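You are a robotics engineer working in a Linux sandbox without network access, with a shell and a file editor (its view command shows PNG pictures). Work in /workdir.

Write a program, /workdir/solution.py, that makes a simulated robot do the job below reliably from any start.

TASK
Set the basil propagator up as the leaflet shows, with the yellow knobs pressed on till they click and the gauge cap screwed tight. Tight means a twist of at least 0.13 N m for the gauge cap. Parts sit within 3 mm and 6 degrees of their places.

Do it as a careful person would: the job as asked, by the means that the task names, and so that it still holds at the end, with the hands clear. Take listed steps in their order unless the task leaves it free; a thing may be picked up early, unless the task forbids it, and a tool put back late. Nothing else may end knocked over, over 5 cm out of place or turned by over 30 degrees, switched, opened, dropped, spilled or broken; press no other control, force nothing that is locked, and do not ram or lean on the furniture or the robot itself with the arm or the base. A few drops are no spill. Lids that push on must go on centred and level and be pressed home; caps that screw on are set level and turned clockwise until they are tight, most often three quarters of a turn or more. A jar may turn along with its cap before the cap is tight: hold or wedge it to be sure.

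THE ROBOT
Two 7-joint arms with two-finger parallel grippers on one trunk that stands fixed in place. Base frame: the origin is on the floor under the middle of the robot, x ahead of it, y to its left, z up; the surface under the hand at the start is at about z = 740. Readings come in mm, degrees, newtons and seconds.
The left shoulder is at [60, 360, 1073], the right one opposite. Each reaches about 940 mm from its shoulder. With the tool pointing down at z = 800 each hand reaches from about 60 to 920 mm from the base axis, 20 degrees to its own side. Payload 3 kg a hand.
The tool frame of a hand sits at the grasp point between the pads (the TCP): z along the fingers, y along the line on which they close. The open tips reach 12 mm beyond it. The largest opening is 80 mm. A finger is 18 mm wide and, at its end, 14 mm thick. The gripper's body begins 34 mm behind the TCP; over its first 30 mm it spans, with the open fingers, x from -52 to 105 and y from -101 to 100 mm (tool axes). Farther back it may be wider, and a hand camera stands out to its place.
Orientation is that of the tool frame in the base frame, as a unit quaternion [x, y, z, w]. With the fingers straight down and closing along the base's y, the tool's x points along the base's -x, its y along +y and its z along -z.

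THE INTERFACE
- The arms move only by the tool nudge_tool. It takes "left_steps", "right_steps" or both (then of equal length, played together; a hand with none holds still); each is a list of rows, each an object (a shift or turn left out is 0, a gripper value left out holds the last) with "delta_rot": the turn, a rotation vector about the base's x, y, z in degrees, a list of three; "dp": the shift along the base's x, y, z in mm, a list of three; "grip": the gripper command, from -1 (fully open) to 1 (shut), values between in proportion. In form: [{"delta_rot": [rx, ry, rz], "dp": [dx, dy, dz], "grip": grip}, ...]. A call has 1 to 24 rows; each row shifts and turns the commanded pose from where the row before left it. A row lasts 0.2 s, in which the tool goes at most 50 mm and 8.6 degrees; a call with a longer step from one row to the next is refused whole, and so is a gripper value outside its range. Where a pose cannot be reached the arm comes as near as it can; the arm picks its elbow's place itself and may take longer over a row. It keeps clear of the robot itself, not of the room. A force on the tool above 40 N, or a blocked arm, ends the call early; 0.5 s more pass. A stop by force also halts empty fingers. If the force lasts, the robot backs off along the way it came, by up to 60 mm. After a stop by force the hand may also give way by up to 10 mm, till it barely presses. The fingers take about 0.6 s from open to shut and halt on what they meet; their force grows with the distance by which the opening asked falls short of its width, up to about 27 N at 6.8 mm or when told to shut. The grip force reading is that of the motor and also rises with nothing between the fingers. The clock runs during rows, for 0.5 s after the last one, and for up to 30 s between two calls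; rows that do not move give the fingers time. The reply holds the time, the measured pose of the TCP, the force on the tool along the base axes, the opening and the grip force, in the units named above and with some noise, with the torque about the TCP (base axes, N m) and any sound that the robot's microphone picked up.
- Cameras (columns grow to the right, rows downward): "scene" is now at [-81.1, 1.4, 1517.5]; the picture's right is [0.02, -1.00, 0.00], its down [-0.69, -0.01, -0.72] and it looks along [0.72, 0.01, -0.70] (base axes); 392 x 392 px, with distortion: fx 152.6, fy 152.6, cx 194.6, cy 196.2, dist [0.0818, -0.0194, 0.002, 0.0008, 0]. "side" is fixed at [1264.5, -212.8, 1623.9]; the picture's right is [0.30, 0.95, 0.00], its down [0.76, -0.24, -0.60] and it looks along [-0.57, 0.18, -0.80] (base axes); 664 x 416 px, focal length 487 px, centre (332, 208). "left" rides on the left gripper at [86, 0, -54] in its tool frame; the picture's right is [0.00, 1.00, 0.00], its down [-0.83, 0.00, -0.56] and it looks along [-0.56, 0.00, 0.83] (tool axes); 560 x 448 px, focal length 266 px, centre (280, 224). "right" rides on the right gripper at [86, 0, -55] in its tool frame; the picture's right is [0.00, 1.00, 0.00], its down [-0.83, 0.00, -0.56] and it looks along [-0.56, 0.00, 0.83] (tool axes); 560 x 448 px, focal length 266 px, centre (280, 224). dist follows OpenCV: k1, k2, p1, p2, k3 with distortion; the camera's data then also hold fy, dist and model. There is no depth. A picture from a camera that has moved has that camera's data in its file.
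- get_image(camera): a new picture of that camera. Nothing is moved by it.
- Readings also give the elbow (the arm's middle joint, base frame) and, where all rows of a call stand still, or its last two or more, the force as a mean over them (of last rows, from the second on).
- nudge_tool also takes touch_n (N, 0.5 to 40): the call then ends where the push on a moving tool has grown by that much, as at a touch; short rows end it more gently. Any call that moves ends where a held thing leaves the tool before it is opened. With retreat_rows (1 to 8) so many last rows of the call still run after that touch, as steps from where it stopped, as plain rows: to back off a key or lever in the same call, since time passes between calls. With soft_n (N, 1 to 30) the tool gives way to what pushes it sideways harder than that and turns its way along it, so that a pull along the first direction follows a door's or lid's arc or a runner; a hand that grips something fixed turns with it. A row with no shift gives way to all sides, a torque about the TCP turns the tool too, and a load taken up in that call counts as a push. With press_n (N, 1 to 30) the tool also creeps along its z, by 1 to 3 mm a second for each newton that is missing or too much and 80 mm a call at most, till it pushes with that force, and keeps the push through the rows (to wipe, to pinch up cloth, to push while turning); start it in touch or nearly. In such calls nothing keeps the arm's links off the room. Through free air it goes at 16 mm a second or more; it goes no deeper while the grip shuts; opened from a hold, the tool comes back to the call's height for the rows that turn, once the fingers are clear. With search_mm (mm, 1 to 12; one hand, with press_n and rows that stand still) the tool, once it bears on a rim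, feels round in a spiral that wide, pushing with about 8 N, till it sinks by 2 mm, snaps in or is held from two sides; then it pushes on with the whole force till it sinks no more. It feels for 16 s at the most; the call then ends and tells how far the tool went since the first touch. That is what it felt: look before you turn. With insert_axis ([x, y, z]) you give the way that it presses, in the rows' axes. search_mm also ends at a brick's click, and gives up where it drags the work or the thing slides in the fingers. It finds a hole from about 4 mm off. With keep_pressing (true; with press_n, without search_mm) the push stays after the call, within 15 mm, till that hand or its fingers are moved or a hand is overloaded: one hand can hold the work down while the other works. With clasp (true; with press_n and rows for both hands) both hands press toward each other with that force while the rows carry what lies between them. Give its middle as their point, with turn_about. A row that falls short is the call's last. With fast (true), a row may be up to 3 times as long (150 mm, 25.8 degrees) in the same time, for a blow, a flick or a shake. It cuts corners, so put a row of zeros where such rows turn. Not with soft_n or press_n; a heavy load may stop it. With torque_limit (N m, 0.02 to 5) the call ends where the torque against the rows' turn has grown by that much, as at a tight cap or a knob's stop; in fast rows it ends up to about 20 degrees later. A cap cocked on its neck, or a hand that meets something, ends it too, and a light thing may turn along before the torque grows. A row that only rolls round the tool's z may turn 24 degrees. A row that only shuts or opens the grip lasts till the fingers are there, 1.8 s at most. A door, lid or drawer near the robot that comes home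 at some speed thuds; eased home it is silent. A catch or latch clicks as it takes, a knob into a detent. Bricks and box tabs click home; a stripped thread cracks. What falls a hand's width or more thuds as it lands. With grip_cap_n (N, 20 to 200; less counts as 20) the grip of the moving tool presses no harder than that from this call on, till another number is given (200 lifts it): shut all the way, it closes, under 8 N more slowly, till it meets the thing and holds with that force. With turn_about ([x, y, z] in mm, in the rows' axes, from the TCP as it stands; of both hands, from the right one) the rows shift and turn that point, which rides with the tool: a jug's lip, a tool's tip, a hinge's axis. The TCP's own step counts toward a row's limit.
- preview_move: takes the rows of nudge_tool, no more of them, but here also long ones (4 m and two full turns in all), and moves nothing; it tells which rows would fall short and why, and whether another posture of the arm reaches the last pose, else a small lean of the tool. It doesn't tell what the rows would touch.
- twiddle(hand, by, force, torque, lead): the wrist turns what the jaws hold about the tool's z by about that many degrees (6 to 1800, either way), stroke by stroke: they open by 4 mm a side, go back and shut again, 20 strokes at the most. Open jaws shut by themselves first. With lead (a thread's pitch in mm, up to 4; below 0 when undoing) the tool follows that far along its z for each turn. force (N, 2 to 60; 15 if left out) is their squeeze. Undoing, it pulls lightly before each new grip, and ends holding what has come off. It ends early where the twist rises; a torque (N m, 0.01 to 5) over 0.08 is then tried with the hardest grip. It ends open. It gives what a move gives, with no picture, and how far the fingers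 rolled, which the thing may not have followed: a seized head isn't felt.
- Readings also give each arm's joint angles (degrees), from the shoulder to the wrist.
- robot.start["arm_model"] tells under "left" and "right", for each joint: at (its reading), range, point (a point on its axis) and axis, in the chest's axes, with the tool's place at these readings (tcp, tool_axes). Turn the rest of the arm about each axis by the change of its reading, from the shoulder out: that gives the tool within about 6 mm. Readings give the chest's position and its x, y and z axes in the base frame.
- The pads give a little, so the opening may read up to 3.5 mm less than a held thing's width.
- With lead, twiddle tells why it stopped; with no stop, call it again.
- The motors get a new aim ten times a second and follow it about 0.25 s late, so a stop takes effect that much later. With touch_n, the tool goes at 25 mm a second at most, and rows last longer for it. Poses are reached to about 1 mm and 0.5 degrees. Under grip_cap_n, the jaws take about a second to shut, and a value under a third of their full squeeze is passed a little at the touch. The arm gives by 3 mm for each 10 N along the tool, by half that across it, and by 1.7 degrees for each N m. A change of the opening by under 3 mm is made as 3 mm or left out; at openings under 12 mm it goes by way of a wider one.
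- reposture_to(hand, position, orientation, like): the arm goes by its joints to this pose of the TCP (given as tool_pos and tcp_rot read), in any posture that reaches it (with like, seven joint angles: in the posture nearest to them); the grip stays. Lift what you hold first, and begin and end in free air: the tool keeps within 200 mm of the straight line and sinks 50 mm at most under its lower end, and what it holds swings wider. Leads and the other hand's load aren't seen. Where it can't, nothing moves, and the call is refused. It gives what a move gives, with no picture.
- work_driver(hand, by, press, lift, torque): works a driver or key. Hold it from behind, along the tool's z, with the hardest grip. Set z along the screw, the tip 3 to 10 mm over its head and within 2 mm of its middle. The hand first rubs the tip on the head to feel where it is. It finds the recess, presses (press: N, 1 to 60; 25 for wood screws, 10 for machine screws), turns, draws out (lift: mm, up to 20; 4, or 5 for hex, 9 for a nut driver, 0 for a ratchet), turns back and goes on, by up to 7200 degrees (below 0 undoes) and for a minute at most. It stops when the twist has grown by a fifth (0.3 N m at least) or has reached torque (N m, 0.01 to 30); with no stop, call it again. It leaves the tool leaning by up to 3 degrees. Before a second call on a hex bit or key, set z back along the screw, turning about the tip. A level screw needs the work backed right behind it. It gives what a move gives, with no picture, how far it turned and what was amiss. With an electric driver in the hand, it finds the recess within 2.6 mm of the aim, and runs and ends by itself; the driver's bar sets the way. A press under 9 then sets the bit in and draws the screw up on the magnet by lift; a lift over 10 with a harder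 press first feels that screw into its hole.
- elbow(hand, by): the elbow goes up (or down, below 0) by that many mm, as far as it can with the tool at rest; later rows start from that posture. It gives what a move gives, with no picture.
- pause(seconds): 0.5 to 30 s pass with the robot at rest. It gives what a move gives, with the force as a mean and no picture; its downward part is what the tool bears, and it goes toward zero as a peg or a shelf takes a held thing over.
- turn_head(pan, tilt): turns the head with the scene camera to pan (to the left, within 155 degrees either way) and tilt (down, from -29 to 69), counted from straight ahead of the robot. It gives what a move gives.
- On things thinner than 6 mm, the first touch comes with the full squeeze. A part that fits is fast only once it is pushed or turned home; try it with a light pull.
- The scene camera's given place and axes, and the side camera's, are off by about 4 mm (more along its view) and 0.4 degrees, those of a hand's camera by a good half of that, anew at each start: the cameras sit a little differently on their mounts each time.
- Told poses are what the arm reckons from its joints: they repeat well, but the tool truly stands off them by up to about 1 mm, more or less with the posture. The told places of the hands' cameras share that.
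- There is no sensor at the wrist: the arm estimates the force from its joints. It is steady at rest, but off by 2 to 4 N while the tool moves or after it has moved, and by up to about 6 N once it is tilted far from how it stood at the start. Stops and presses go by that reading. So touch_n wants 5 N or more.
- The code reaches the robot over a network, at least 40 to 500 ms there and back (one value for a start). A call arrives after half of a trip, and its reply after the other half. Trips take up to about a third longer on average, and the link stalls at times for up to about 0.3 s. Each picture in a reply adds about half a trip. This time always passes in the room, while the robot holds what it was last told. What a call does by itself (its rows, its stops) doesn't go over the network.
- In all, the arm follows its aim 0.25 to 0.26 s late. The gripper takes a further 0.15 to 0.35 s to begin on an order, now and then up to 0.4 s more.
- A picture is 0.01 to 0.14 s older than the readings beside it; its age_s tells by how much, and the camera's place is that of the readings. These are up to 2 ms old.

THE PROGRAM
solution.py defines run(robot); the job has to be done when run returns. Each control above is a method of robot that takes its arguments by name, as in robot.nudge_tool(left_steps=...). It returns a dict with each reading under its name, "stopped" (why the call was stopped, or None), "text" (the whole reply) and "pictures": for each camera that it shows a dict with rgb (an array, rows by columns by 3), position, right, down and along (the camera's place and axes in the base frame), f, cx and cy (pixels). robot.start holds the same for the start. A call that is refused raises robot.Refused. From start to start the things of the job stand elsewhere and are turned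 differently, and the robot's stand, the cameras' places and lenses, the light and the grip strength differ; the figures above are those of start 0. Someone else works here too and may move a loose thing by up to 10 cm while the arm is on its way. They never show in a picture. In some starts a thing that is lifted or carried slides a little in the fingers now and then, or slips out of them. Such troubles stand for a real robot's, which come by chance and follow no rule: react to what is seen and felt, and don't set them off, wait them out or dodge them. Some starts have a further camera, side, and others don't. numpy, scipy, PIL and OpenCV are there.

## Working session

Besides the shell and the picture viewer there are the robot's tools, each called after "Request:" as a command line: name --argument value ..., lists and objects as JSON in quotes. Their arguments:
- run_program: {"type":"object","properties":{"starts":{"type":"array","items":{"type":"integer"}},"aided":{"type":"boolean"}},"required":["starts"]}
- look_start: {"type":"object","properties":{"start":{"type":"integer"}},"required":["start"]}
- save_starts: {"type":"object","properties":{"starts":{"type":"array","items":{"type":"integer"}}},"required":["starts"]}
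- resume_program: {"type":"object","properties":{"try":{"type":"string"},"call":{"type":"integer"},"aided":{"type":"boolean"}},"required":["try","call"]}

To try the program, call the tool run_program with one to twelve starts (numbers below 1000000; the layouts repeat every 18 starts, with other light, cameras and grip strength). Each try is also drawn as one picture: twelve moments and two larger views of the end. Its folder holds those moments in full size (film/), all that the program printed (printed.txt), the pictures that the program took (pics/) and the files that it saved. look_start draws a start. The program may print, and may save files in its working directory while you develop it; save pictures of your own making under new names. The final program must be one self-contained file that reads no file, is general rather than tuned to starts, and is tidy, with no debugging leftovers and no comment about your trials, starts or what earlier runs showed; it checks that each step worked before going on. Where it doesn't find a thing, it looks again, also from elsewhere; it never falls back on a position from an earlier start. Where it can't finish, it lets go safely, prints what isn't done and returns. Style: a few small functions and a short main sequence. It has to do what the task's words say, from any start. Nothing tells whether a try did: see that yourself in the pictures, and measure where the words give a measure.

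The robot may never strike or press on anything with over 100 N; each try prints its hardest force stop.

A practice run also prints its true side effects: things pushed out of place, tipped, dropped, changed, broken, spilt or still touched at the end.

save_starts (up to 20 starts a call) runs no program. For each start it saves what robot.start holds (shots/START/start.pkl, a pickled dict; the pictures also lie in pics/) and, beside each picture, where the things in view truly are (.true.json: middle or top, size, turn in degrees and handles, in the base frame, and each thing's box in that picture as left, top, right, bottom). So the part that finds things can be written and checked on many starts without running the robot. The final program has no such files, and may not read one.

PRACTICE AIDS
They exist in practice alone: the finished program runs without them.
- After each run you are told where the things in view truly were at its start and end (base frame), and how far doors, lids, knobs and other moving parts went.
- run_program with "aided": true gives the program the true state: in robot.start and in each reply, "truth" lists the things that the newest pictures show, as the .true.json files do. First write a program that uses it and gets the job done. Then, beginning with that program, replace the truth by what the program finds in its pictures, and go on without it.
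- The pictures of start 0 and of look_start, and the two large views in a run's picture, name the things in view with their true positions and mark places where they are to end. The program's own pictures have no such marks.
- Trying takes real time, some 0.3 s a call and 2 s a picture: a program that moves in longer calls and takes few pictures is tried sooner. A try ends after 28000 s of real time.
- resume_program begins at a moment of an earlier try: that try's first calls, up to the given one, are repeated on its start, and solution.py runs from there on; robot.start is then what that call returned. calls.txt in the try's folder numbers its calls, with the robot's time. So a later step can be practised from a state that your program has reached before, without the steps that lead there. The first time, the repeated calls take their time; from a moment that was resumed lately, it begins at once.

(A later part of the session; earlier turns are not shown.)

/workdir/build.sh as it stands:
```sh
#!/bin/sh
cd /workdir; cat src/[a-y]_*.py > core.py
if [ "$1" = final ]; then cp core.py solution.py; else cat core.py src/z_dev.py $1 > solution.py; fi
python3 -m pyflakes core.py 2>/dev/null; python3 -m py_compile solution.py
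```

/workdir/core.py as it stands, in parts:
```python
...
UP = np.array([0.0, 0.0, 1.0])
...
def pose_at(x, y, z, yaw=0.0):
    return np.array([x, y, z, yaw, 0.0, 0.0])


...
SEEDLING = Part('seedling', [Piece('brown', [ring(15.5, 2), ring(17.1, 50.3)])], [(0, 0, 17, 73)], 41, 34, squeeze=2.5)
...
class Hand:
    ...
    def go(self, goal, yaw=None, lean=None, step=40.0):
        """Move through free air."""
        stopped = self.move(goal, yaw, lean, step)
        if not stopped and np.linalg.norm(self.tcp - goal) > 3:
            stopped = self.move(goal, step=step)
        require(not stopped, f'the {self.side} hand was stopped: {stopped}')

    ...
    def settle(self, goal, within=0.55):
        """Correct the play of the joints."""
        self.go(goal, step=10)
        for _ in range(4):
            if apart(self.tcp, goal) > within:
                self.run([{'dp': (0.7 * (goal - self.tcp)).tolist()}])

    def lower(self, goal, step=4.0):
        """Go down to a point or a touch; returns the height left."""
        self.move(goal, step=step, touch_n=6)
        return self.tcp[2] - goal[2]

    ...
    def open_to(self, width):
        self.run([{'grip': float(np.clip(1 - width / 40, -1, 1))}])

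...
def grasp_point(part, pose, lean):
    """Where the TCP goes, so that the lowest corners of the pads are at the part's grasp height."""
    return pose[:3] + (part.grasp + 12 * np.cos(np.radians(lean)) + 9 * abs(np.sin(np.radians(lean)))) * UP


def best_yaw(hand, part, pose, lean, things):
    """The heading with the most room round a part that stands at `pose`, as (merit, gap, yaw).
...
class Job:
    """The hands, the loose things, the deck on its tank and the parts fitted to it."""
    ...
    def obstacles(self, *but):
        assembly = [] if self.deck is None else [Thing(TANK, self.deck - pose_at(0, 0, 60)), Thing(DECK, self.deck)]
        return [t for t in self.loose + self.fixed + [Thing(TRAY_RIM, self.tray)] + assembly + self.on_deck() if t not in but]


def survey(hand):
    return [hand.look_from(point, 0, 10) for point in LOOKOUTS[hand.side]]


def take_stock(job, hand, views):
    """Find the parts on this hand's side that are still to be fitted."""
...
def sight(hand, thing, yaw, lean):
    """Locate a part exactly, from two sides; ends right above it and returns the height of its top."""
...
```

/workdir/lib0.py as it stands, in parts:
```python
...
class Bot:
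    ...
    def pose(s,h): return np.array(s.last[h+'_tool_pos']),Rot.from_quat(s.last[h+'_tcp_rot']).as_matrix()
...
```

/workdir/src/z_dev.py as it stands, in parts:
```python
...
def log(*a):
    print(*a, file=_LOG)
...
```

```bash
cd /workdir && sed -n 795,832p runs/019_start218/log.txt | cut -c1-260; echo; sed -n 836,862p runs/019_start216/log.txt | cut -c1-260; cat dv.py; cat x/e4.py
```

```text
#491 829.0 nudge r n16  [697.3, -345.7, 909.6] F [-0.7, -1.3, 1.5] Tz -0.02 w 42.6 
  look 94 right tcp [ 697.3 -345.5  909.6] yaw 91 lean 0 w 42.6
  fit seedling v[94] -> [ 697.4 -346.   743.1    0.     0.     0. ] d [-0.1 -0.1  0.   0.   0.   0. ] m 0.87 
#494 835.2 nudge r n20  [697.4, -346.4, 909.9] F [-2.6, 0.2, 1.4] Tz -0.08 w 42.6 
#495 836.2 nudge r n2  [697.4, -345.4, 861.2] F [-1.2, -0.3, 3.6] Tz -0.13 w 42.6 
  look 95 right tcp [ 697.4 -345.7  860.8] yaw 1 lean 0 w 42.6
  fit seedling v[94, 95] -> [ 697.5 -346.2  743.8    0.     0.     0. ] d [ 0.1 -0.2  0.7  0.   0.   0. ] m 0.88 
  fit seedling v[95] -> [ 697.5 -346.2  743.8    0.     0.     0. ] d [0.1 0.  0.  0.  0.  0. ] m 0.88 
#498 839.3 nudge r n4  [697.6, -346.1, 836.3] F [-2.9, 0.9, 2.8] Tz -0.05 w 42.6 
#499 841.8 nudge r n8 {'touch_n': 6} [697.3, -345.9, 796.9] F [-3.0, -0.3, 3.0] Tz -0.06 w 42.6 
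cramped False short 0.14134408593849912
#500 842.9 nudge r n1  [697.2, -345.9, 796.8] F [-3.1, -0.2, 3.0] Tz -0.06 w 31.3 
held 31.3 8.0
#501 843.5 nudge r n7  [697.3, -345.7, 799.0] F [-2.3, -0.6, 1.8] Tz -0.02 w 29.0 stopped in row 1 (right hand): the held thing left the tool; the commanded pose is now the measured one
  look 96 right tcp [ 697.4 -345.7  798.7] yaw 1 lean 0 w 31.6
  fit seedling v[96] -> [ 697.5 -346.   747.3    1.3    0.     0.7] d [-0.1 -0.3 -3.6  0.   0.   0.7] m 0.57 
  fit seedling v[96] -> [ 697.8 -346.1  744.3    1.3   -0.1    0.4] d [ 0.2 -0.4 -1.6  0.  -0.1  0.4] m 0.76 
  fit seedling v[96] -> [ 697.8 -346.1  744.1    1.3   -0.1    0.7] d [ 0.3 -0.4  2.1  0.  -0.1  0.7] m 0.76 
  fit seedling v[96] -> [ 697.9 -346.1  743.8    1.3   -0.1    0.9] d [ 0.4 -0.4  5.9  0.  -0.1  0.9] m 0.74 
  fit seedling v[96] -> [ 698.1 -346.1  743.4    1.3   -0.2    1.1] d [ 0.5 -0.4  9.5  0.  -0.2  1.1] m 0.74 
in hand [-0.2 -0.4  1.6] [-0.1  0.4] 0.76
#504 847.2 nudge r n7  [697.6, -345.8, 958.5] F [-0.7, -0.4, 1.8] Tz -0.28 w 31.0 
#505 849.8 nudge r n10  [680.2, -97.9, 957.8] F [-0.7, 0.5, 3.3] Tz -0.06 w 31.0 
#506 850.9 nudge r n2  [680.6, -98.4, 920.6] F [-1.7, 0.7, 2.6] Tz 0.0 w 31.0 
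#507 851.7 nudge r n1  [680.7, -98.5, 918.8] F [-0.8, 0.4, 2.3] Tz -0.13 w 31.0 
  look 97 right tcp [680.8 -98.4 918.9] yaw -17 lean 0 w 31.0
  fit seedling v[97] -> [680.6 -98.2 872.8 -16.9  -2.5   1. ] d [ 0.2  0.2  1.7  0.  -2.6  0.5] m 0.05 
  fit seedling v[97] -> [680.5 -98.2 867.  -16.9  -0.8   1. ] d [ 0.1  0.2  0.9  0.  -0.9  0.5] m 0.05 
  fit seedling v[97] -> [680.4 -98.5 861.7 -16.9  -0.2   0.8] d [ 0.  -0.  -0.3  0.  -0.3  0.4] m 0.10 
  fit seedling v[97] -> [680.6 -98.5 861.4 -16.9   0.    1.5] d [ 0.1 -0.   3.3  0.  -0.1  1.1] m 0.11 
  fit seedling v[97] -> [680.5 -98.5 855.4 -16.9   0.7   0.7] d [ 0.  -0.   1.3  0.   0.6  0.3] m 0.02 
in hand [-0.2  0.   4.7] [-0.1  1.1] 0.11
TROUBLE the seedling is not in the fingers 853.0
#510 854.6 nudge r n1  [680.8, -98.4, 918.9] F [-0.6, 0.5, 2.3] Tz -0.12 w 42.0 
#511 855.8 nudge r n3  [680.5, -97.9, 949.0] F [-2.4, 0.3, 1.3] Tz -0.2 w 42.0 
#512 856.9 nudge r n2  [680.5, -98.4, 910.1] F [-0.1, -1.5, 3.4] Tz -0.17 w 42.0 
  look 98 right tcp [680.5 -98.5 910.3] yaw -17 lean 0 w 42.0
  fit deck v[98] -> [638.1 -45.9 800.   90.7   0.    0. ] d [-0.8 -0.2  0.   0.   0.   0. ] m 1.00 

#526 987.6 nudge r n20  [712.3, -305.2, 909.6] F [-1.5, 0.9, -1.5] Tz 0.16 w 42.8 
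#527 988.8 nudge r n2  [712.6, -304.8, 861.9] F [-0.5, 2.0, -1.4] Tz 0.24 w 42.8 
  look 100 right tcp [ 712.7 -304.9  862.1] yaw 5 lean 0 w 42.8
  fit seedling v[99, 100] -> [ 712.6 -305.2  743.7    0.     0.     0. ] d [-0.1 -0.  -0.3  0.   0.   0. ] m 0.87 
  fit seedling v[100] -> [ 712.6 -305.2  743.7    0.     0.     0. ] d [-0.1 -0.   0.   0.   0.   0. ] m 0.87 
#530 992.5 nudge r n5  [712.8, -305.5, 836.3] F [-1.2, 1.3, -0.2] Tz 0.25 w 42.8 
#531 995.2 nudge r n8 {'touch_n': 6} [712.6, -305.2, 797.1] F [-0.5, 1.1, -1.2] Tz 0.16 w 42.8 
cramped False short 0.4309910531984542
#532 996.8 nudge r n1  [712.6, -305.3, 797.2] F [-0.6, 1.0, -1.0] Tz 0.16 w 29.1 stopped in row 1 (right hand): the held thing left the tool; the commanded pose is now the measured one
held 29.1 3.6
#533 999.0 nudge r n7  [712.3, -305.2, 958.1] F [-0.4, 1.7, -0.9] Tz -0.08 w 32.2 
#534 1001.8 nudge r n10  [685.7, -57.6, 959.0] F [0.4, 0.0, -2.2] Tz 0.03 w 32.2 
#535 1003.0 nudge r n2  [685.0, -57.4, 920.6] F [-1.5, 2.2, -1.4] Tz 0.03 w 32.2 
#536 1004.0 nudge r n1  [684.7, -57.0, 920.5] F [-1.4, 1.3, -1.4] Tz 0.04 w 32.2 
  look 101 right tcp [684.7 -56.9 920.5] yaw -14 lean 0 w 32.2
  fit seedling v[101] -> [685.7 -56.9 872.9 -14.    0.    1. ] d [ 0.4 -0.   0.9  0.   0.1  1.5] m 0.10 
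  fit seedling v[101] -> [685.4 -57.2 867.3 -14.    2.   -0.6] d [ 0.1 -0.3  0.3  0.   2.  -0.1] m 0.09 
  fit seedling v[101] -> [685.2 -57.2 861.9 -14.    0.5  -0.9] d [-0.1 -0.3 -1.1  0.   0.5 -0.4] m 0.09 
  fit seedling v[101] -> [685.3 -57.  861.3 -14.    0.7   0.1] d [ 0.1 -0.1  2.3  0.   0.7  0.6] m 0.14 
  fit seedling v[101] -> [685.1 -57.1 855.6 -14.    1.4  -0.8] d [-0.2 -0.2  0.7  0.   1.5 -0.2] m 0.04 
in hand [-0.2 -0.3 -0.3] [ 2.  -0.1] 0.09
TROUBLE the seedling is not in the fingers 1005.4
#539 1007.3 nudge r n1  [684.7, -56.9, 920.5] F [-1.2, 1.5, -1.3] Tz 0.04 w 43.1 
#540 1008.7 nudge r n3  [684.0, -56.3, 950.6] F [-1.5, 0.6, -2.5] Tz 0.03 w 43.1 
#541 1010.0 nudge r n2  [685.6, -57.5, 909.5] F [-0.7, 0.6, -0.6] Tz 0.05 w 43.1 
  look 102 right tcp [685.6 -57.8 909.6] yaw -14 lean 0 w 43.1
  fit deck v[102] -> [644.2  -4.2 800.   89.9   0.    0. ] d [-0.2  0.2  0.   0.   0.   0. ] m 1.00 
import glob,pickle,sys,os
from core import *
import core
np.set_printoptions(precision=1,suppress=True,linewidth=170)
def rundir(r): return sorted(glob.glob(f'runs/{r}*'))[0] if not os.path.isdir(str(r)) else r
def view(r,n,mount=None):
    d=pickle.load(open(f'{rundir(r)}/v{n:03d}.pkl','rb'))
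    p=dict(d['pic']); p['rgb']=cv2.imdecode(p['rgb'],1)
    v=View(p,d['tcp'],d['axes'],d['opening'],d['mount'] if mount is None else mount); v.d=d; v.n=n
    return v
def fits(r):
    f=open(f'{rundir(r)}/fits.pkl','rb'); out=[]
    while True:
        try: out.append(pickle.load(f))
        except EOFError: return out
def truth(r,n):
    return pickle.load(open(f'{rundir(r)}/t{n:03d}.pkl','rb'))
PARTS={x.name:x for k,x in list(vars(core).items())[::-1] if isinstance(x,Part)}; PARTS['pot rim']=POT_RIM
def draw(view,items,s=2,gain=0.8):
    im=cv2.resize((255*(view.picture['rgb'][:,:,::-1]/255.)**gain).astype(np.uint8),None,fx=s,fy=s,interpolation=cv2.INTER_CUBIC)
    for part,pose in items:
        P,N,E,W=find_edges(view,part,pose,2)
        for q,e,w in zip(view.project(placed(P,pose)),E,W):
            ok=w>0.5 and np.linalg.norm(q-e)<1
            cv2.circle(im,tuple(np.int32((q+.5)*s)),1,(0,255,0) if ok else (0,0,255),-1)
    im=im[::-1,::-1].copy()
    cv2.putText(im,str(getattr(view,'n','')),(5,25),0,0.8,(0,0,255),2)
    return im
def sheet(ims,cols=2,out='v/m.png'):
    ims=list(ims)
    while len(ims)%cols: ims.append(ims[0]*0)
    cv2.imwrite(out,np.vstack([np.hstack(ims[i:i+cols]) for i in range(0,len(ims),cols)]))
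if __name__=='__main__':
    r=sys.argv[1]; cols=int(sys.argv[2]); s=float(sys.argv[3]); F=fits(r); ims=[]
    for a in sys.argv[4:]:
        n=int(a.rstrip('r')); mine=[f for f in F if n in f[0]]
        last={}
        for f in mine: last[(f[1],tuple((f[3][:2]/20).round()))]=f
        v=view(r,n,mine[-1][5] if mine else None)
        ims.append(draw(v,[] if a.endswith('r') else [(PARTS[f[1]],f[3]) for f in last.values() if f[1] in PARTS],s))
    sheet(ims,cols)
def _run(robot):
    job = Job(robot); right = job.right
    job.deck = pose_at(400, 600, 800, 90)
    take_stock(job, right)
    S = sorted((t for t in job.loose if t.part is SEEDLING), key=lambda t: t.pose[0])
    g = lambda w: 1 - w / 40
    def A(): right.open_to(31.5)
    def B(): right.run([{'grip': g(w)} for w in np.arange(37, 29.9, -0.5)])
    def C(): right.run([{'grip': g(w), 'dp': [0, 0, 0.01]} for w in np.arange(37, 29.9, -0.35)])
    def D(): right.run([{'grip': g(30.5)}], grip_cap_n=20)
    for t, way in zip(S, (A, B, C, D)):
        lean = 0 if t.pose[0] < 850 else 10
        _, gap, yaw = best_yaw(right, SEEDLING, t.pose, lean, job.obstacles(t))
        right.open_to(43)
        top = sight(right, t, yaw, lean)
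        point = grasp_point(SEEDLING, t.pose, yaw, lean)
        right.settle(np.r_[point[:2], top + 20]); right.lower(point, 8)
        out = []
        for i in range(10):
            c = right.reading['clock']; way(); o = (right.opening, right.read('grip_force'), 'S' if right.reading['stopped'] else '', round(right.reading['clock'] - c, 1))
            right.note(robot.pause(seconds=1)); out.append(f"{o[0]}/{o[1]}{o[2]} {o[3]}s>{right.opening}/{right.read('grip_force')}")
            right.open_to(38)
        log('RES', way.__name__, t.pose[:2].round(), ' | '.join(out))
        right.open_to(43); right.go(point + 60 * UP)
```

```bash
cd /workdir && grep -h RES runs/018_*/log.txt | cut -c1-420; ls x; head -c 1500 runs/019_start218/calls.txt; echo; grep -n -E '^ *(49[89]|50[0-3])' runs/019_start218/calls.txt | cut -c1-300
```

```text
RES A [ 614. -282.] 30.4/2.6S 1.2s>30.4/2.3 | 30.8/1.5S 1.4s>30.8/1.8 | 31.2/2.1S 1.3s>31.2/1.3 | 31.6/1.8 1.0s>31.6/0.9 | 30.8/1.4S 1.4s>30.8/1.0 | 30.4/2.0S 1.2s>30.4/2.8 | 30.8/1.6S 1.5s>30.8/1.9 | 30.4/2.3S 1.5s>30.4/1.6 | 31.2/1.5S 1.5s>31.2/1.7 | 31.6/1.1 1.0s>31.6/0.8
RES B [ 691. -289.] 30.4/1.6 4.5s>30.4/2.1 | 26.1/10.9S 3.0s>32.0/0.8 | 29.6/0.2 4.5s>30.0/1.6 | 29.6/1.1 14.3s>29.6/1.3 | 29.6/0.7 4.8s>29.6/1.2 | 29.6/1.6 4.6s>29.6/1.2 | 29.2/1.3S 3.9s>29.2/1.6 | 28.9/2.7 10.1s>30.0/1.2 | 30.4/1.1 4.0s>30.4/0.6 | 29.6/1.1S 4.1s>29.6/1.8
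RES C [ 769. -296.] 30.8/1.1 10.9s>30.4/0.9 | 30.8/1.3 14.8s>30.8/0.8 | 28.9/2.2 4.8s>28.9/1.8 | 28.9/2.2 4.8s>28.9/2.3 | 29.6/22.0 5.6s>30.8/0.3 | 28.9/1.7 4.8s>28.9/2.1 | 29.6/1.3 4.8s>29.6/1.4 | 29.6/1.1 4.8s>29.6/1.3 | 28.5/1.5 4.8s>28.5/2.0 | 28.1/17.8S 5.8s>30.4/1.1
RES D [ 847. -302.] 30.0/2.1S 1.5s>29.6/1.7 | 25.4/11.7S 1.4s>30.4/0.6 | 29.6/2.6 1.0s>29.2/1.4 | 30.4/1.4 1.2s>30.4/0.7 | 25.0/11.0S 1.2s>30.8/0.0 | 30.8/0.2 1.9s>30.8/0.9 | 30.4/0.6 1.9s>30.8/0.8 | 29.6/2.5 1.0s>29.2/1.2 | 30.4/0.9 1.2s>30.4/1.0 | 29.2/1.6 1.4s>29.2/1.4
RES A [ 604. -346.] 30.6/1.3S 1.3s>30.6/2.3 | 30.6/1.3S 1.2s>30.6/1.4 | 30.2/1.8 1.5s>30.2/2.4 | 31.7/0.8 1.0s>31.7/0.9 | 30.6/1.6S 1.1s>30.6/1.9 | 30.6/2.1 1.0s>30.2/2.1 | 31.7/1.6 1.3s>31.7/1.1 | 30.6/1.0S 1.3s>31.0/1.0 | 30.6/1.2S 1.4s>30.6/1.8 | 30.6/1.7S 1.3s>30.6/1.8
RES B [ 682. -349.] 30.2/0.5 4.4s>30.2/0.3 | 29.5/1.0S 3.9s>29.5/1.3 | 29.5/1.2S 3.9s>29.5/0.8 | 31.7/0.1 3.6s>31.7/0.0 | 31.7/0.1 3.6s>31.7/0.1 | 28.4/1.2 3.9s>28.4/1.9 | 31.7/0.1 3.7s>31.7/0.2 | 31.7/0.2 3.7s>31.7/0.1 | 31.7/0.1 3.6s>31.7/0.1 | 31.7/0.1 3.6s>31.7/0.0
RES C [ 760. -350.] 31.0/0.9 11.1s>30.6/0.2 | 31.7/0.2 4.9s>31.7/0.0 | 31.7/0.2 4.9s>31.7/0.0 | 31.7/0.1 4.9s>31.7/0.0 | 31.7/0.0 4.9s>31.7/0.1 | 31.7/0.0 4.9s>31.7/0.1 | 31.7/0.1 4.9s>31.7/0.1 | 31.7/0.1 4.9s>31.7/0.0 | 31.7/0.1 4.9s>31.7/0.0 | 31.7/0.1 4.8s>31.7/0.1
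RES D [ 838. -352.] 24.5/11.8S 1.5s>30.2/0.6 | 32.4/0.1 1.1s>29.5/0.5 | 31.7/0.0 1.3s>31.7/0.2 | 31.7/0.1 1.3s>31.7/0.0 | 31.7/0.1 1.1s>31.7/0.1 | 31.7/0.0 1.2s>31.7/0.1 | 31.7/0.0 1.2s>31.7/0.1 | 31.7/0.1 1.2s>31.7/0.1 | 31.7/0.0 1.2s>31.7/0.1 | 30.2/0.5 1.4s>30.2/0.2
e1.py
e2.py
e3.py
e4.py
1 1.7 s nudge_tool
2 3.0 s pause
3 3.1 s get_image
4 5.7 s nudge_tool
5 7.0 s pause
6 7.1 s get_image
7 11.4 s nudge_tool
8 12.5 s nudge_tool
9 13.7 s pause
10 13.9 s get_image
11 15.1 s nudge_tool
12 18.7 s nudge_tool
13 19.8 s nudge_tool
14 21.0 s pause
15 21.2 s get_image
16 22.3 s nudge_tool
17 26.0 s nudge_tool
18 27.0 s nudge_tool
19 28.3 s pause
20 28.4 s get_image
21 30.0 s nudge_tool
22 34.0 s nudge_tool
23 35.5 s nudge_tool
24 36.7 s pause
25 36.9 s get_image
26 39.0 s nudge_tool
27 40.3 s pause
28 40.5 s get_image
29 44.4 s nudge_tool
30 45.7 s pause
31 45.8 s get_image
32 47.8 s nudge_tool
33 49.8 s nudge_tool
34 51.2 s nudge_tool
35 52.5 s pause
36 52.6 s get_image
37 56.0 s nudge_tool
38 57.5 s nudge_tool
39 62.9 s nudge_tool
40 64.2 s nudge_tool
41 65.4 s nudge_tool
42 66.5 s nudge_tool
43 69.3 s nudge_tool
44 74.0 s nudge_tool
45 75.2 s pause
46 75.4 s get_image
47 77.6 s nudge_tool
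48 78.8 s pause
49 79.0 s get_image
50 82.9 s nudge_tool
51 84.2 s pause
52 84.3 s get_image
53 88.7 s nudge_tool
54 93.3 s nudge_tool
55 94.6 s pause
56 94.8 s get_image
57 99.9 s nudge_tool
58 101.2 s pause
59 101.4 s get_image
60 102.8 s nudge_tool
61 106.5 s nudge_tool
62 107.9 s nudge_tool
63 109.2 s pause
64 109.3 s get_image
65 111.7 s nudge_tool
66 113.5 s nudge_tool
67 115.4 s nudge_tool
68 116.7 s pause
69 116.8 s get_image
70 118.8 s nudge_tool
71 121.8 s nudge_tool
72 122.7 s nudge_tool
73 124.0 s pause
74 124.1 s get_image
75 125.3 s nudge_tool
76 126.1 s nudge_tool
77
498:498 839.3 s nudge_tool
499:499 841.8 s nudge_tool
500:500 842.9 s nudge_tool
501:501 843.5 s nudge_tool
502:502 844.8 s pause
503:503 844.9 s get_image
```

```bash
cd /workdir && python3 dv.py 019_start218 3 1 95r 96r 97r 101r 102r 103r
```

```text
(no output)
```

View /workdir/v/m.png

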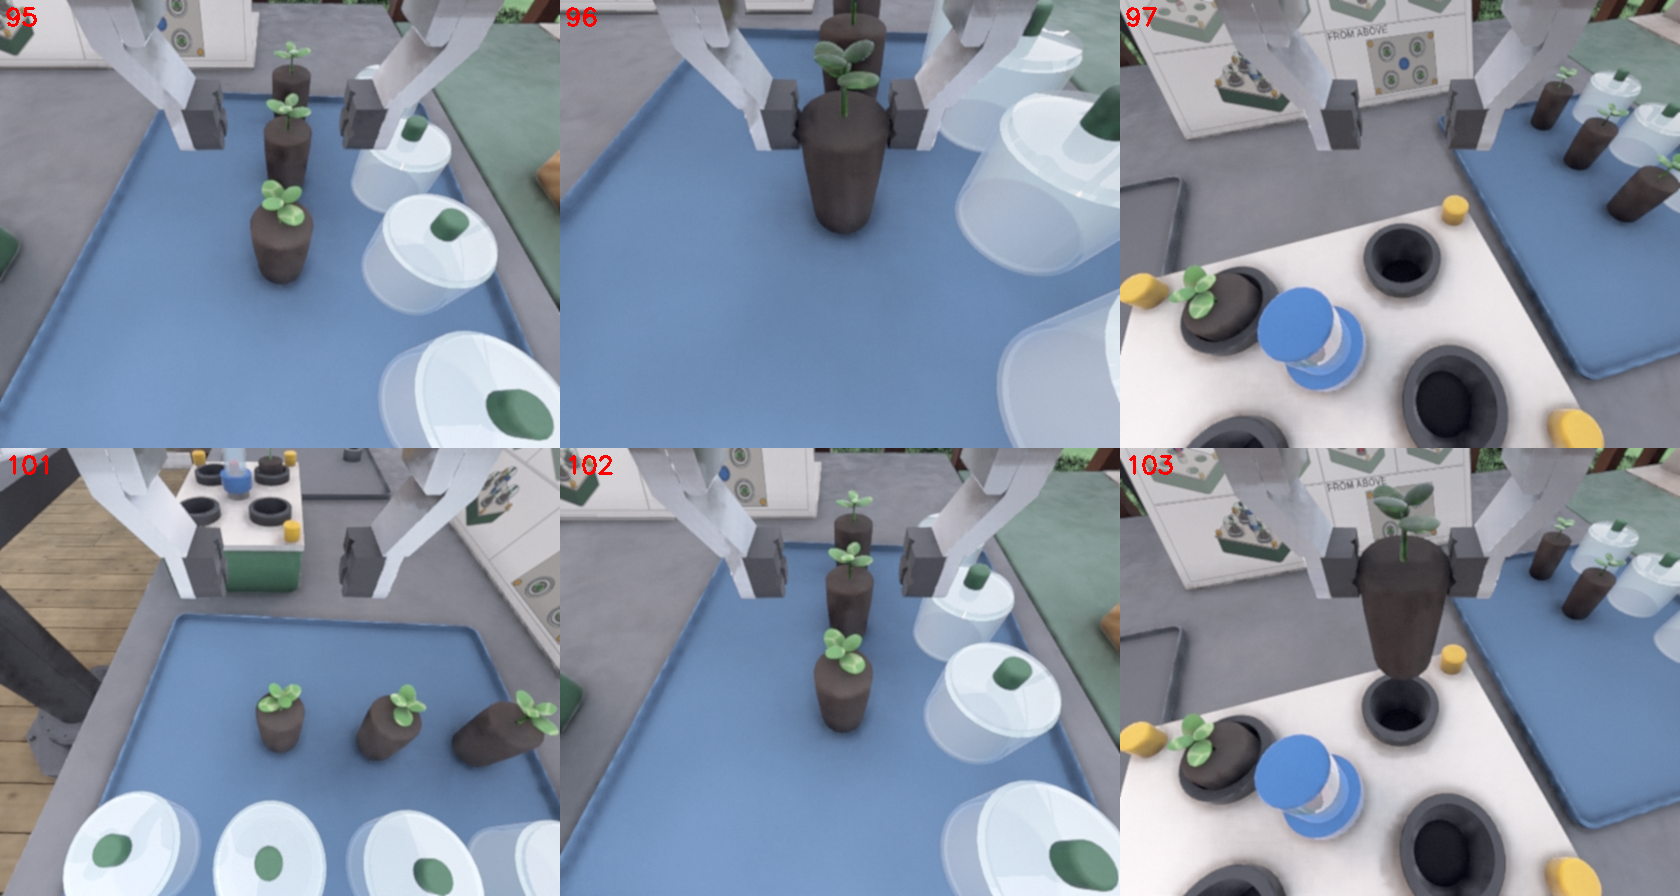

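```bash
cd /workdir && cat > x/e5.py <<'EOF'
def _run(robot):
    job = Job(robot); right = job.right
    job.deck = pose_at(400, 600, 800, 90); job.tray = pose_at(700, 300, 744, 0)
    take_stock(job, right, survey(right))
    S = sorted((t for t in job.loose if t.part is SEEDLING), key=lambda t: t.pose[0])
    g = lambda w: 1 - w / 40
    R = robot._r
    rep = R.preview_move(right_steps=[{}]); log('PREVIEW', list(rep.keys()), rep['text'])
    def poll(t0, until=2.2):
        out = []
        while True:
            rep = R.preview_move(right_steps=[{}])
            if 'right_gripper_width' not in rep: rep = R.pause(seconds=0.5)
            out.append((rep['clock'] - t0, rep['right_gripper_width'], rep['right_grip_force']))
            right.reading = {**right.reading, **rep}
            if rep['clock'] - t0 > until: return out
    def cycle(w, tag):
        t0 = right.reading['clock']
        rep = R.nudge_tool(right_steps=[{'grip': g(w), 'dp': [0, 0, 0.01]}])
        out = [(rep['clock'] - t0, rep['right_gripper_width'], rep['right_grip_force'])] + poll(t0)
        log('RES', tag, w, 'S' if rep['stopped'] else '-', ' '.join(f'{t:.1f}:{a}/{b}' for t, a, b in out))
        right.reading = R.nudge_tool(right_steps=[{'grip': g(43)}])
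    right.open_to(43)
    for i in range(20): cycle(31.5, 'air')
    for t, w in zip(S, (31.5, 32.0, 32.5, 33.0)):
        lean = 0 if t.pose[0] < 850 else 10
        _, gap, yaw = best_yaw(right, SEEDLING, t.pose, lean, job.obstacles(t))
        top = sight(right, t, yaw, lean)
        point = grasp_point(SEEDLING, t.pose, lean)
        right.settle(np.r_[point[:2], top + 20]); right.lower(point, 8)
        for i in range(20): cycle(w, 'plug')
        right.go(point + 60 * UP)
EOF
./build.sh x/e5.py; for r in runs/019_*; do echo $r; awk 'NR>1{print $2-p, $4; p=$2}' $r/calls.txt | grep get_image | awk '{s+=$1;n++}END{print s/n}'; done
```

```text
runs/019_start216
0.293571
runs/019_start217
0.065625
runs/019_start218
0.147059
runs/019_start220
0.169118
runs/019_start222
0.110236
runs/019_start224
0.284733
```

Request:
run_program --starts '[217,218]'

```text
start 217: the program ran to its end; ended at 468 s after 505 calls; force stops 0; side effects: none; picture: runs/020_start217/film.png
truly, at the start (base frame, mm): propagator tank middle [761.0, -55.0, 778.0], turned -9.0 degrees; planting deck middle [649.0, 241.0, 758.0], turned -88.0 degrees; level float middle [827.0, 298.0, 796.0], turned -88.0 degrees; seedling pot middle [630.0, -281.0, 766.0], turned -90.0 degrees; basil seedling middle [630.0, -363.0, 780.0], turned -180.0 degrees; clear dome middle [631.0, -448.0, 776.0], turned -90.0 degrees; seedling pot middle [708.0, -281.0, 766.0], turned -90.0 degrees; basil seedling middle [708.0, -363.0, 780.0], turned -145.0 degrees; clear dome middle [709.0, -448.0, 776.0], turned -90.0 degrees; seedling pot middle [786.0, -281.0, 766.0], turned -90.0 degrees; basil seedling middle [786.0, -363.0, 780.0], turned -110.0 degrees; clear dome middle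 [787.0, -448.0, 776.0], turned -90.0 degrees; seedling pot middle [864.0, -281.0, 766.0], turned -90.0 degrees; basil seedling middle [864.0, -363.0, 780.0], turned -75.0 degrees; clear dome middle [865.0, -448.0, 776.0], turned -90.0 degrees; locking knob middle [804.0, 356.0, 751.0], turned 156.0 degrees
truly, at the end (base frame, mm): propagator tank middle [761.0, -55.0, 778.0], turned -9.0 degrees; planting deck middle [649.0, 241.0, 758.0], turned -88.0 degrees; level float middle [827.0, 298.0, 796.0], turned -88.0 degrees; seedling pot middle [630.0, -281.0, 766.0], turned -90.0 degrees; basil seedling middle [630.0, -365.0, 780.0], turned -180.0 degrees; clear dome middle [631.0, -448.0, 776.0], turned -90.0 degrees; seedling pot middle [708.0, -281.0, 766.0], turned -90.0 degrees; basil seedling middle [709.0, -365.0, 780.0], turned -145.0 degrees; clear dome middle [709.0, -448.0, 776.0], turned -90.0 degrees; seedling pot middle [786.0, -281.0, 766.0], turned -90.0 degrees; basil seedling middle [786.0, -364.0, 780.0], turned -110.0 degrees; clear dome middle [787.0, -448.0, 776.0], turned -90.0 degrees; seedling pot middle [864.0, -281.0, 766.0], turned -90.0 degrees; basil seedling middle [864.0, -364.0, 780.0], turned -75.0 degrees; clear dome middle [865.0, -448.0, 776.0], turned -90.0 degrees; locking knob middle [804.0, 356.0, 751.0], turned 156.0 degrees

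start 218: the program ran to its end; ended at 468 s after 455 calls; force stops 0; side effects: herb plug0 broken; herb plug1 broken; picture: runs/020_start218/film.png
truly, at the start (base frame, mm): propagator tank middle [726.0, -75.0, 778.0], turned -168.0 degrees; planting deck middle [663.0, 237.0, 758.0], turned -89.0 degrees; level float middle [842.0, 289.0, 796.0], turned -89.0 degrees; seedling pot middle [623.0, -261.0, 766.0], turned -93.0 degrees; basil seedling middle [619.0, -343.0, 780.0], turned 177.0 degrees; clear dome middle [615.0, -428.0, 776.0], turned -93.0 degrees; seedling pot middle [701.0, -265.0, 766.0], turned -93.0 degrees; basil seedling middle [697.0, -347.0, 780.0], turned -148.0 degrees; clear dome middle [693.0, -432.0, 776.0], turned -93.0 degrees; seedling pot middle [779.0, -268.0, 766.0], turned -93.0 degrees; basil seedling middle [775.0, -350.0, 780.0], turned -113.0 degrees; clear dome middle [771.0, -435.0, 776.0], turned -93.0 degrees; seedling pot middle [857.0, -272.0, 766.0], turned -93.0 degrees; basil seedling middle [853.0, -354.0, 780.0], turned -78.0 degrees; clear dome middle [849.0, -439.0, 776.0], turned -93.0 degrees; locking knob middle [784.0, 329.0, 751.0], turned -179.0 degrees
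truly, at the end (base frame, mm): propagator tank middle [726.0, -75.0, 778.0], turned -168.0 degrees; planting deck middle [663.0, 237.0, 758.0], turned -89.0 degrees; level float middle [842.0, 289.0, 796.0], turned -89.0 degrees; seedling pot middle [623.0, -261.0, 766.0], turned -93.0 degrees; basil seedling middle [619.0, -344.0, 780.0], turned 178.0 degrees; clear dome middle [615.0, -428.0, 776.0], turned -93.0 degrees; seedling pot middle [701.0, -265.0, 766.0], turned -93.0 degrees; basil seedling middle [697.0, -348.0, 780.0], turned -146.0 degrees; clear dome middle [693.0, -432.0, 776.0], turned -93.0 degrees; seedling pot middle [779.0, -268.0, 766.0], turned -93.0 degrees; basil seedling middle [775.0, -351.0, 780.0], turned -111.0 degrees; clear dome middle [771.0, -435.0, 776.0], turned -93.0 degrees; seedling pot middle [857.0, -272.0, 766.0], turned -93.0 degrees; basil seedling middle [853.0, -355.0, 780.0], turned -76.0 degrees; clear dome middle [849.0, -439.0, 776.0], turned -93.0 degrees; locking knob middle [784.0, 329.0, 751.0], turned -179.0 degrees
```

```bash
cd /workdir; ls runs | tail -3; for r in runs/020_*; do echo == $r; grep -h -E 'RES|PREVIEW' $r/log.txt | cut -c1-200; done
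```

```text
019_start224
020_start217
020_start218
== runs/020_start217
PREVIEW ['stopped', 'text', 'every row is in reach', 'pictures'] every row is in reach
RES air 31.5 - 1.1:32.1/0.0 2.3:32.1/0.1
RES air 31.5 - 1.0:32.1/0.1 2.1:32.1/0.0 3.3:32.1/0.1
RES air 31.5 - 1.1:32.1/0.1 2.3:32.1/0.0
RES air 31.5 - 1.2:32.1/0.0 2.3:32.1/0.0
RES air 31.5 - 1.2:32.1/0.0 2.3:32.1/0.0
RES air 31.5 - 1.0:32.1/0.0 2.1:32.1/0.0 3.2:32.1/0.0
RES air 31.5 - 1.0:32.1/0.1 2.1:32.1/0.1 3.3:32.1/0.1
RES air 31.5 - 1.0:32.1/0.0 2.1:32.1/0.0 3.3:32.1/0.1
RES air 31.5 - 1.2:32.1/0.0 2.3:32.1/0.1
RES air 31.5 - 1.2:32.1/0.1 2.3:32.1/0.1
RES air 31.5 - 1.0:32.1/0.1 2.1:32.1/0.1 3.3:32.1/0.1
RES air 31.5 - 1.0:32.1/0.1 2.2:32.1/0.1 3.3:32.1/0.0
RES air 31.5 - 1.2:32.1/0.0 2.4:32.1/0.0
RES air 31.5 - 1.2:32.1/0.0 2.4:32.1/0.0
RES air 31.5 - 1.2:32.1/0.1 2.3:32.1/0.1
RES air 31.5 - 1.1:32.1/0.1 2.3:32.1/0.0
RES air 31.5 - 0.9:32.1/0.1 2.1:32.1/0.1 3.2:32.1/0.0
RES air 31.5 - 0.9:32.1/0.1 2.1:32.1/0.1 3.2:32.1/0.0
RES air 31.5 - 1.0:32.1/0.0 2.1:32.1/0.1 3.3:32.1/0.1
RES air 31.5 - 1.2:32.1/0.0 2.3:32.1/0.1
RES plug 31.5 S 1.4:30.9/1.5 2.6:30.9/2.5
RES plug 31.5 - 1.0:31.2/1.7 2.1:30.9/1.7 3.3:30.9/1.8
RES plug 31.5 S 1.2:30.9/2.2 2.4:30.9/1.6
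RES plug 31.5 S 1.3:30.9/1.2 2.5:30.9/1.6
RES plug 31.5 S 1.5:30.9/1.9 2.7:30.9/1.2
RES plug 31.5 S 1.4:31.5/0.9 2.6:31.5/0.8
RES plug 31.5 S 1.3:30.9/1.3 2.4:30.9/1.9
RES plug 31.5 S 1.3:30.9/1.0 2.4:30.9/1.3
RES plug 31.5 - 0.9:31.5/0.9 2.1:31.5/1.4 3.2:31.5/1.1
RES plug 31.5 S 1.3:30.9/1.2 2.4:30.9/1.0
RES plug 31.5 S 1.4:31.5/1.3 2.5:31.5/0.9
RES plug 31.5 S 1.8:30.9/1.2 2.9:30.9/1.8
RES plug 31.5 S 1.4:30.9/1.5 2.5:30.9/1.6
RES plug 31.5 S 1.4:30.9/1.3 2.5:30.9/1.9
RES plug 31.5 - 0.9:31.2/1.6 2.1:30.9/1.9 3.2:30.9/2.0
RES plug 31.5 S 1.2:30.9/2.2 2.4:30.9/1.6
RES plug 31.5 S 1.5:30.9/1.5 2.6:30.9/1.3
RES plug 31.5 - 1.0:31.2/1.6 2.1:31.2/1.4 3.3:31.2/1.2
RES plug 31.5 - 1.0:31.5/1.8 2.2:31.5/0.9 3.3:31.5/0.9
RES plug 31.5 S 1.3:30.9/1.5 2.4:30.9/1.5
RES plug 32.0 S 1.3:26.7/10.8 2.4:32.1/0.8
RES plug 32.0 - 1.9:32.4/0.2 3.1:30.3/20.0
RES plug 32.0 - 1.0:30.9/3.1 2.2:30.3/2.0 3.3:30.3/1.6
RES plug 32.0 - 1.9:32.4/0.1 3.0:26.4/10.0
RES plug 32.0 - 1.9:31.8/0.3 3.0:31.8/0.1
RES plug 32.0 - 1.1:32.1/0.8 2.3:32.1/0.4
RES plug 32.0 - 1.4:30.6/1.8 2.5:30.3/1.0
RES plug 32.0 - 1.6:30.6/1.8 2.7:30.3/1.2
RES plug 32.0 - 1.0:27.9/14.8 2.1:32.4/0.2 3.3:32.4/0.9
RES plug 32.0 - 1.4:30.6/1.3 2.5:30.6/1.0
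RES plug 32.0 - 1.9:32.1/0.0 3.0:32.4/0.9
RES plug 32.0 - 1.4:30.6/1.4 2.5:30.3/1.0
RES plug 32.0 - 1.3:30.6/1.4 2.5:30.6/1.3
RES plug 32.0 - 1.4:26.4/11.1 2.6:32.4/0.5
RES plug 32.0 - 1.0:30.9/2.5 2.2:30.6/1.0
RES plug 32.0 - 1.0:29.1/17.3 2.1:32.4/0.0 3.3:32.4/0.2
RES plug 32.0 - 0.9:28.2/15.3 2.1:32.4/0.1 3.2:32.4/0.4
RES plug 32.0 - 1.4:30.6/2.1 2.5:30.3/1.3
RES plug 32.0 - 2.2:32.4/0.1 3.3:32.4/0.4
RES plug 32.0 - 1.3:30.6/1.2 2.6:30.3/1.4
RES plug 32.5 - 1.1:32.7/0.6 2.3:32.7/0.7
RES plug 32.5 - 1.4:31.2/1.4 2.5:30.9/1.2
RES plug 32.5 S 1.4:32.4/0.5 2.5:32.4/0.0
RES plug 32.5 - 1.3:32.7/0.6 2.4:32.4/0.4
RES plug 32.5 - 1.8:32.7/0.1 3.0:32.7/0.8
RES plug 32.5 - 1.1:31.2/2.6 2.3:30.9/2.0
RES plug 32.5 - 1.2:30.9/1.5 2.4:30.9/1.5
RES plug 32.5 - 1.4:30.9/1.6 2.6:30.9/1.3
RES plug 32.5 - 1.4:30.9/1.7 2.5:30.9/1.4
RES plug 32.5 - 1.4:30.9/1.5 2.5:30.9/1.2
RES plug 32.5 - 0.9:31.2/2.0 2.1:30.9/1.0 3.3:30.9/1.2
RES plug 32.5 - 1.1:30.9/1.4 2.3:30.9/1.1
RES plug 32.5 - 1.0:31.2/2.7 2.1:30.9/1.6 3.3:30.9/0.7
RES plug 32.5 - 1.2:30.9/1.4 2.3:30.9/1.9
RES plug 32.5 - 1.4:30.9/1.6 2.6:30.9/1.2
RES plug 32.5 - 1.2:31.2/2.0 2.3:30.9/1.3
RES plug 32.5 - 1.4:30.9/1.7 2.5:30.9/1.3
RES plug 32.5 - 1.4:30.9/1.4 2.5:30.9/0.9
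RES plug 32.5 - 1.6:30.9/1.8 2.7:30.9/1.3
RES plug 32.5 - 1.3:30.9/1.3 2.6:30.9/2.1
RES plug 33.0 - 1.0:33.0/0.9 2.1:33.0/0.9 3.3:33.0/0.6
RES plug 33.0 - 1.8:33.0/0.2 2.9:33.3/0.4
RES plug 33.0 - 1.4:31.2/1.6 2.5:34.2/0.1
RES plug 33.0 - 1.3:31.2/1.8 2.5:31.2/0.9
RES plug 33.0 - 1.4:31.2/1.4 2.5:31.2/1.8
RES plug 33.0 - 1.4:31.2/2.2 2.5:34.2/0.0
RES plug 33.0 - 1.0:31.5/2.0 2.1:34.2/0.0 3.2:34.2/0.0
RES plug 33.0 - 1.0:31.8/2.9 2.1:34.2/0.0 3.2:34.2/0.0
RES plug 33.0 - 1.2:31.2/1.3 2.3:34.2/0.1
RES plug 33.0 - 1.4:31.2/1.4 2.6:31.2/1.0
RES plug 33.0 - 1.0:31.5/1.8 2.1:31.2/1.3 3.3:31.2/1.0
RES plug 33.0 - 1.4:31.2/1.4 2.5:31.2/1.5
RES plug 33.0 - 1.2:31.2/1.8 2.3:34.2/0.0
RES plug 33.0 - 1.0:31.8/2.5 2.1:34.2/0.1 3.2:34.2/0.0
RES plug 33.0 - 1.0:31.8/3.0 2.1:34.2/0.2 3.3:34.2/0.1
RES plug 33.0 - 1.0:31.5/1.9 2.1:31.2/1.8 3.3:31.2/1.1
RES plug 33.0 - 1.0:31.8/2.8 2.2:31.2/1.2
RES plug 33.0 - 1.2:31.2/1.6 2.4:31.2/1.4
RES plug 33.0 - 1.4:31.2/1.1 2.5:31.2/1.0
RES plug 33.0 - 1.4:31.2/1.6 2.5:31.2/1.3
== runs/020_start218
PREVIEW ['stopped', 'text', 'every row is in reach', 'pictures'] every row is in reach
RES air 31.5 - 1.1:31.9/0.0 2.4:31.9/0.1
RES air 31.5 - 1.2:31.9/0.0 2.5:31.9/0.0
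RES air 31.5 - 1.2:31.9/0.0 2.5:31.9/0.2
RES air 31.5 - 1.2:31.9/0.0 2.5:31.9/0.0
RES air 31.5 - 1.2:31.9/0.0 2.5:31.9/0.1
RES air 31.5 - 1.3:31.9/0.2 2.6:31.9/0.0
RES air 31.5 - 1.1:31.9/0.0 2.4:31.9/0.1
RES air 31.5 - 1.3:31.9/0.0 2.6:31.9/0.0
RES air 31.5 - 1.3:31.9/0.0 2.6:31.9/0.0
RES air 31.5 - 1.0:31.9/0.0 2.3:31.9/0.2
RES air 31.5 - 1.0:31.9/0.1 2.3:31.9/0.1
RES air 31.5 - 1.2:31.9/0.1 2.5:31.9/0.0
RES air 31.5 - 1.2:31.9/0.0 2.6:31.9/0.1
RES air 31.5 - 1.3:31.9/0.1 2.6:31.9/0.0
RES air 31.5 - 1.0:31.9/0.0 2.3:31.9/0.0
RES air 31.5 - 1.2:31.9/0.0 2.5:31.9/0.0
RES air 31.5 - 1.2:31.9/0.0 2.5:31.9/0.0
RES air 31.5 - 1.2:31.9/0.2 2.7:31.9/0.1
RES air 31.5 - 1.3:31.9/0.0 2.6:31.9/0.1
RES air 31.5 - 1.3:31.9/0.2 2.6:31.9/0.0
RES plug 31.5 S 1.4:31.0/1.9 2.7:31.0/1.6
RES plug 31.5 S 1.4:30.7/1.9 2.7:31.0/2.2
RES plug 31.5 S 1.3:24.9/12.8 2.6:31.6/0.0
RES plug 31.5 - 1.2:31.6/0.0 2.6:31.6/0.1
RES plug 31.5 - 1.3:31.6/0.0 2.6:31.6/0.0
RES plug 31.5 - 1.3:31.6/0.0 2.6:31.6/0.1
RES plug 31.5 - 1.3:31.6/0.1 2.6:31.6/0.0
RES plug 31.5 - 1.3:31.6/0.0 2.6:31.6/0.1
RES plug 31.5 - 1.3:31.6/0.1 2.6:31.6/0.0
RES plug 31.5 - 1.3:31.6/0.0 2.6:31.6/0.0
RES plug 31.5 - 1.3:31.6/0.1 2.6:31.6/0.0
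RES plug 31.5 - 1.1:31.6/0.1 2.4:31.6/0.0
RES plug 31.5 - 1.1:31.6/0.1 2.4:31.6/0.0
RES plug 31.5 - 1.2:31.6/0.2 2.5:31.6/0.1
RES plug 31.5 - 1.0:31.6/0.1 2.3:31.6/0.0
RES plug 31.5 - 1.2:31.6/0.1 2.5:31.6/0.0
RES plug 31.5 - 1.2:31.6/0.1 2.6:31.6/0.2
RES plug 31.5 - 1.3:31.6/0.1 2.6:31.6/0.1
RES plug 31.5 - 1.3:31.6/0.0 2.6:31.6/0.1
RES plug 31.5 - 1.3:31.6/0.2 2.6:31.6/0.1
RES plug 32.0 S 1.5:31.9/1.0 2.8:31.9/1.6
RES plug 32.0 - 1.2:32.2/0.9 2.5:32.2/1.2
RES plug 32.0 S 1.3:30.7/2.4 2.6:30.7/2.2
RES plug 32.0 - 1.2:32.2/1.5 2.5:32.2/1.1
RES plug 32.0 - 1.2:32.5/1.1 2.5:32.2/1.0
RES plug 32.0 S 1.3:30.7/2.4 2.6:30.7/2.6
RES plug 32.0 S 1.5:32.2/1.2 2.8:32.2/1.0
RES plug 32.0 - 1.2:32.5/0.8 2.5:32.2/1.2
RES plug 32.0 S 1.4:31.0/1.8 2.7:31.0/1.8
RES plug 32.0 - 1.2:32.2/1.0 2.6:32.2/0.9
RES plug 32.0 S 1.4:25.8/13.5 2.9:31.6/0.1
RES plug 32.0 - 1.1:31.9/0.6 2.4:31.9/0.8
RES plug 32.0 - 1.3:31.9/0.3 2.6:31.9/0.4
RES plug 32.0 - 1.3:31.9/0.7 2.6:31.9/1.2
RES plug 32.0 - 1.1:32.2/0.4 2.4:32.2/0.1
RES plug 32.0 - 1.2:32.2/0.4 2.5:32.2/0.4
RES plug 32.0 - 1.2:32.2/0.5 2.5:32.2/0.4
RES plug 32.0 - 1.0:32.2/0.1 2.3:32.2/0.0
RES plug 32.0 - 1.1:32.2/0.0 2.4:32.2/0.0
RES plug 32.0 - 1.1:32.2/0.2 2.5:32.2/0.2
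RES plug 32.5 S 1.5:32.5/1.0 2.8:32.5/1.0
RES plug 32.5 - 1.3:32.5/0.7 2.6:32.5/0.6
RES plug 32.5 - 1.3:32.8/0.2 2.6:32.8/0.4
RES plug 32.5 - 1.1:31.3/2.2 2.4:31.3/2.5
RES plug 32.5 S 1.5:32.5/0.3 2.8:32.5/1.5
RES plug 32.5 - 1.0:32.8/1.5 2.3:32.8/0.6
RES plug 32.5 - 1.5:31.3/4.2 2.8:30.7/2.3
RES plug 32.5 S 1.2:31.3/2.0 2.5:31.3/1.9
RES plug 32.5 S 1.5:32.5/1.3 2.8:32.5/1.1
RES plug 32.5 - 1.1:32.8/0.9 2.4:32.8/1.1
RES plug 32.5 - 1.1:31.0/7.3 2.4:33.1/0.5
RES plug 32.5 S 1.4:32.2/0.5 2.7:32.2/0.4
RES plug 32.5 - 1.0:32.5/1.4 2.4:32.5/1.0
RES plug 32.5 - 1.3:32.8/0.7 2.6:32.8/0.7
RES plug 32.5 S 1.5:31.3/1.5 2.8:31.3/1.6
RES plug 32.5 - 1.2:32.5/1.3 2.5:32.5/0.5
RES plug 32.5 - 1.2:32.8/0.4 2.5:32.8/1.2
RES plug 32.5 - 1.0:31.3/3.4 2.3:31.0/2.2
RES plug 32.5 - 2.2:32.8/0.1 3.5:32.8/0.0
RES plug 32.5 - 1.0:32.8/0.3 2.3:32.8/0.5
RES plug 33.0 - 1.1:33.1/1.1 2.4:32.8/0.5
RES plug 33.0 - 1.3:33.1/0.2 2.6:33.1/0.6
RES plug 33.0 - 1.0:33.1/0.5 2.3:33.1/0.3
RES plug 33.0 - 1.2:31.3/2.1 2.5:34.2/0.0
RES plug 33.0 - 1.2:31.3/1.7 2.5:31.3/1.2
RES plug 33.0 - 1.5:31.0/2.1 2.8:34.2/0.1
RES plug 33.0 - 2.4:34.2/0.2 3.7:32.5/5.4
RES plug 33.0 - 1.0:31.3/2.5 2.3:31.3/2.1
RES plug 33.0 - 1.0:31.3/2.5 2.3:31.3/1.3
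RES plug 33.0 - 1.5:31.3/1.9 2.8:34.2/0.1
RES plug 33.0 - 1.5:31.3/1.7 2.8:31.3/2.2
RES plug 33.0 - 1.1:31.3/2.0 2.4:31.3/2.4
RES plug 33.0 - 1.5:31.3/2.0 2.8:31.3/1.6
RES plug 33.0 - 1.4:31.3/1.3 2.7:31.3/1.8
RES plug 33.0 - 1.4:31.3/1.3 2.7:31.3/2.1
RES plug 33.0 - 1.0:31.3/2.5 2.4:31.3/1.6
RES plug 33.0 - 1.1:31.3/2.4 2.4:31.3/1.3
RES plug 33.0 - 1.5:31.3/2.0 2.8:31.3/1.8
RES plug 33.0 - 1.3:31.3/1.6 2.6:31.3/2.4
RES plug 33.0 - 1.2:31.6/2.2 2.5:31.3/1.6
```

```bash
cd /workdir && cat > x/e6.py <<'EOF'
def _run(robot):
    job = Job(robot); right = job.right
    job.deck = pose_at(400, 600, 800, 90); job.tray = pose_at(700, 300, 744, 0)
    take_stock(job, right, survey(right))
    S = sorted((t for t in job.loose if t.part is SEEDLING), key=lambda t: t.pose[0])
    g = lambda w: 1 - w / 40
    R = robot._r
    def cycle(w, tag):
        t0 = right.reading['clock']
        reps = [R.nudge_tool(right_steps=[{'grip': g(w)}]), R.pause(seconds=0.5), R.pause(seconds=2)]
        log('RES', tag, w, 'S' if reps[0]['stopped'] else '-', ' '.join(f"{r['clock'] - t0:.1f}:{r['right_gripper_width']}/{r['right_grip_force']}" for r in reps))
        right.reading = R.nudge_tool(right_steps=[{'grip': g(43)}])
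    right.open_to(43)
    for w in (33.0, 33.3, 33.6, 33.9, 34.2): cycle(w, 'air')
    for k, t in enumerate(S):
        lean = 0 if t.pose[0] < 850 else 10
        _, gap, yaw = best_yaw(right, SEEDLING, t.pose, lean, job.obstacles(t))
        try: top = sight(right, t, yaw, lean)
        except Trouble: continue
        point = grasp_point(SEEDLING, t.pose, lean)
        right.settle(np.r_[point[:2], top + 20]); right.lower(point, 8)
        for i in range(8):
            for w in (34.2, 33.9, 33.6, 33.3, 33.0): cycle(w, f'plug{k}')
        right.go(point + 60 * UP)
EOF
./build.sh x/e6.py
cat > sg.py <<'EOF'
import sys,glob,collections
for f in sorted(glob.glob(f'runs/{sys.argv[1]}*/log.txt')):
    print('==',f); D=collections.defaultdict(list)
    for l in open(f):
        if l.startswith('RES'):
            p=l.split(); s=[x.split(':')[1].split('/') for x in p[4:]]
            w=[float(x[0]) for x in s]; F=[float(x[1]) for x in s]
            txt=f"{w[-1]}/{(F[-1]+F[-2])/2:.1f}"+('S' if p[3]=='S' else '')
            if max(w)-min(w)>0.8 or max(F)>4: txt='['+' '.join(x.split(':')[1] for x in p[4:])+']'
            D[(p[2],p[1])].append(txt)
    for k in sorted(D): print(*k,' '.join(D[k]))
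EOF
```

```text
(no output)
```

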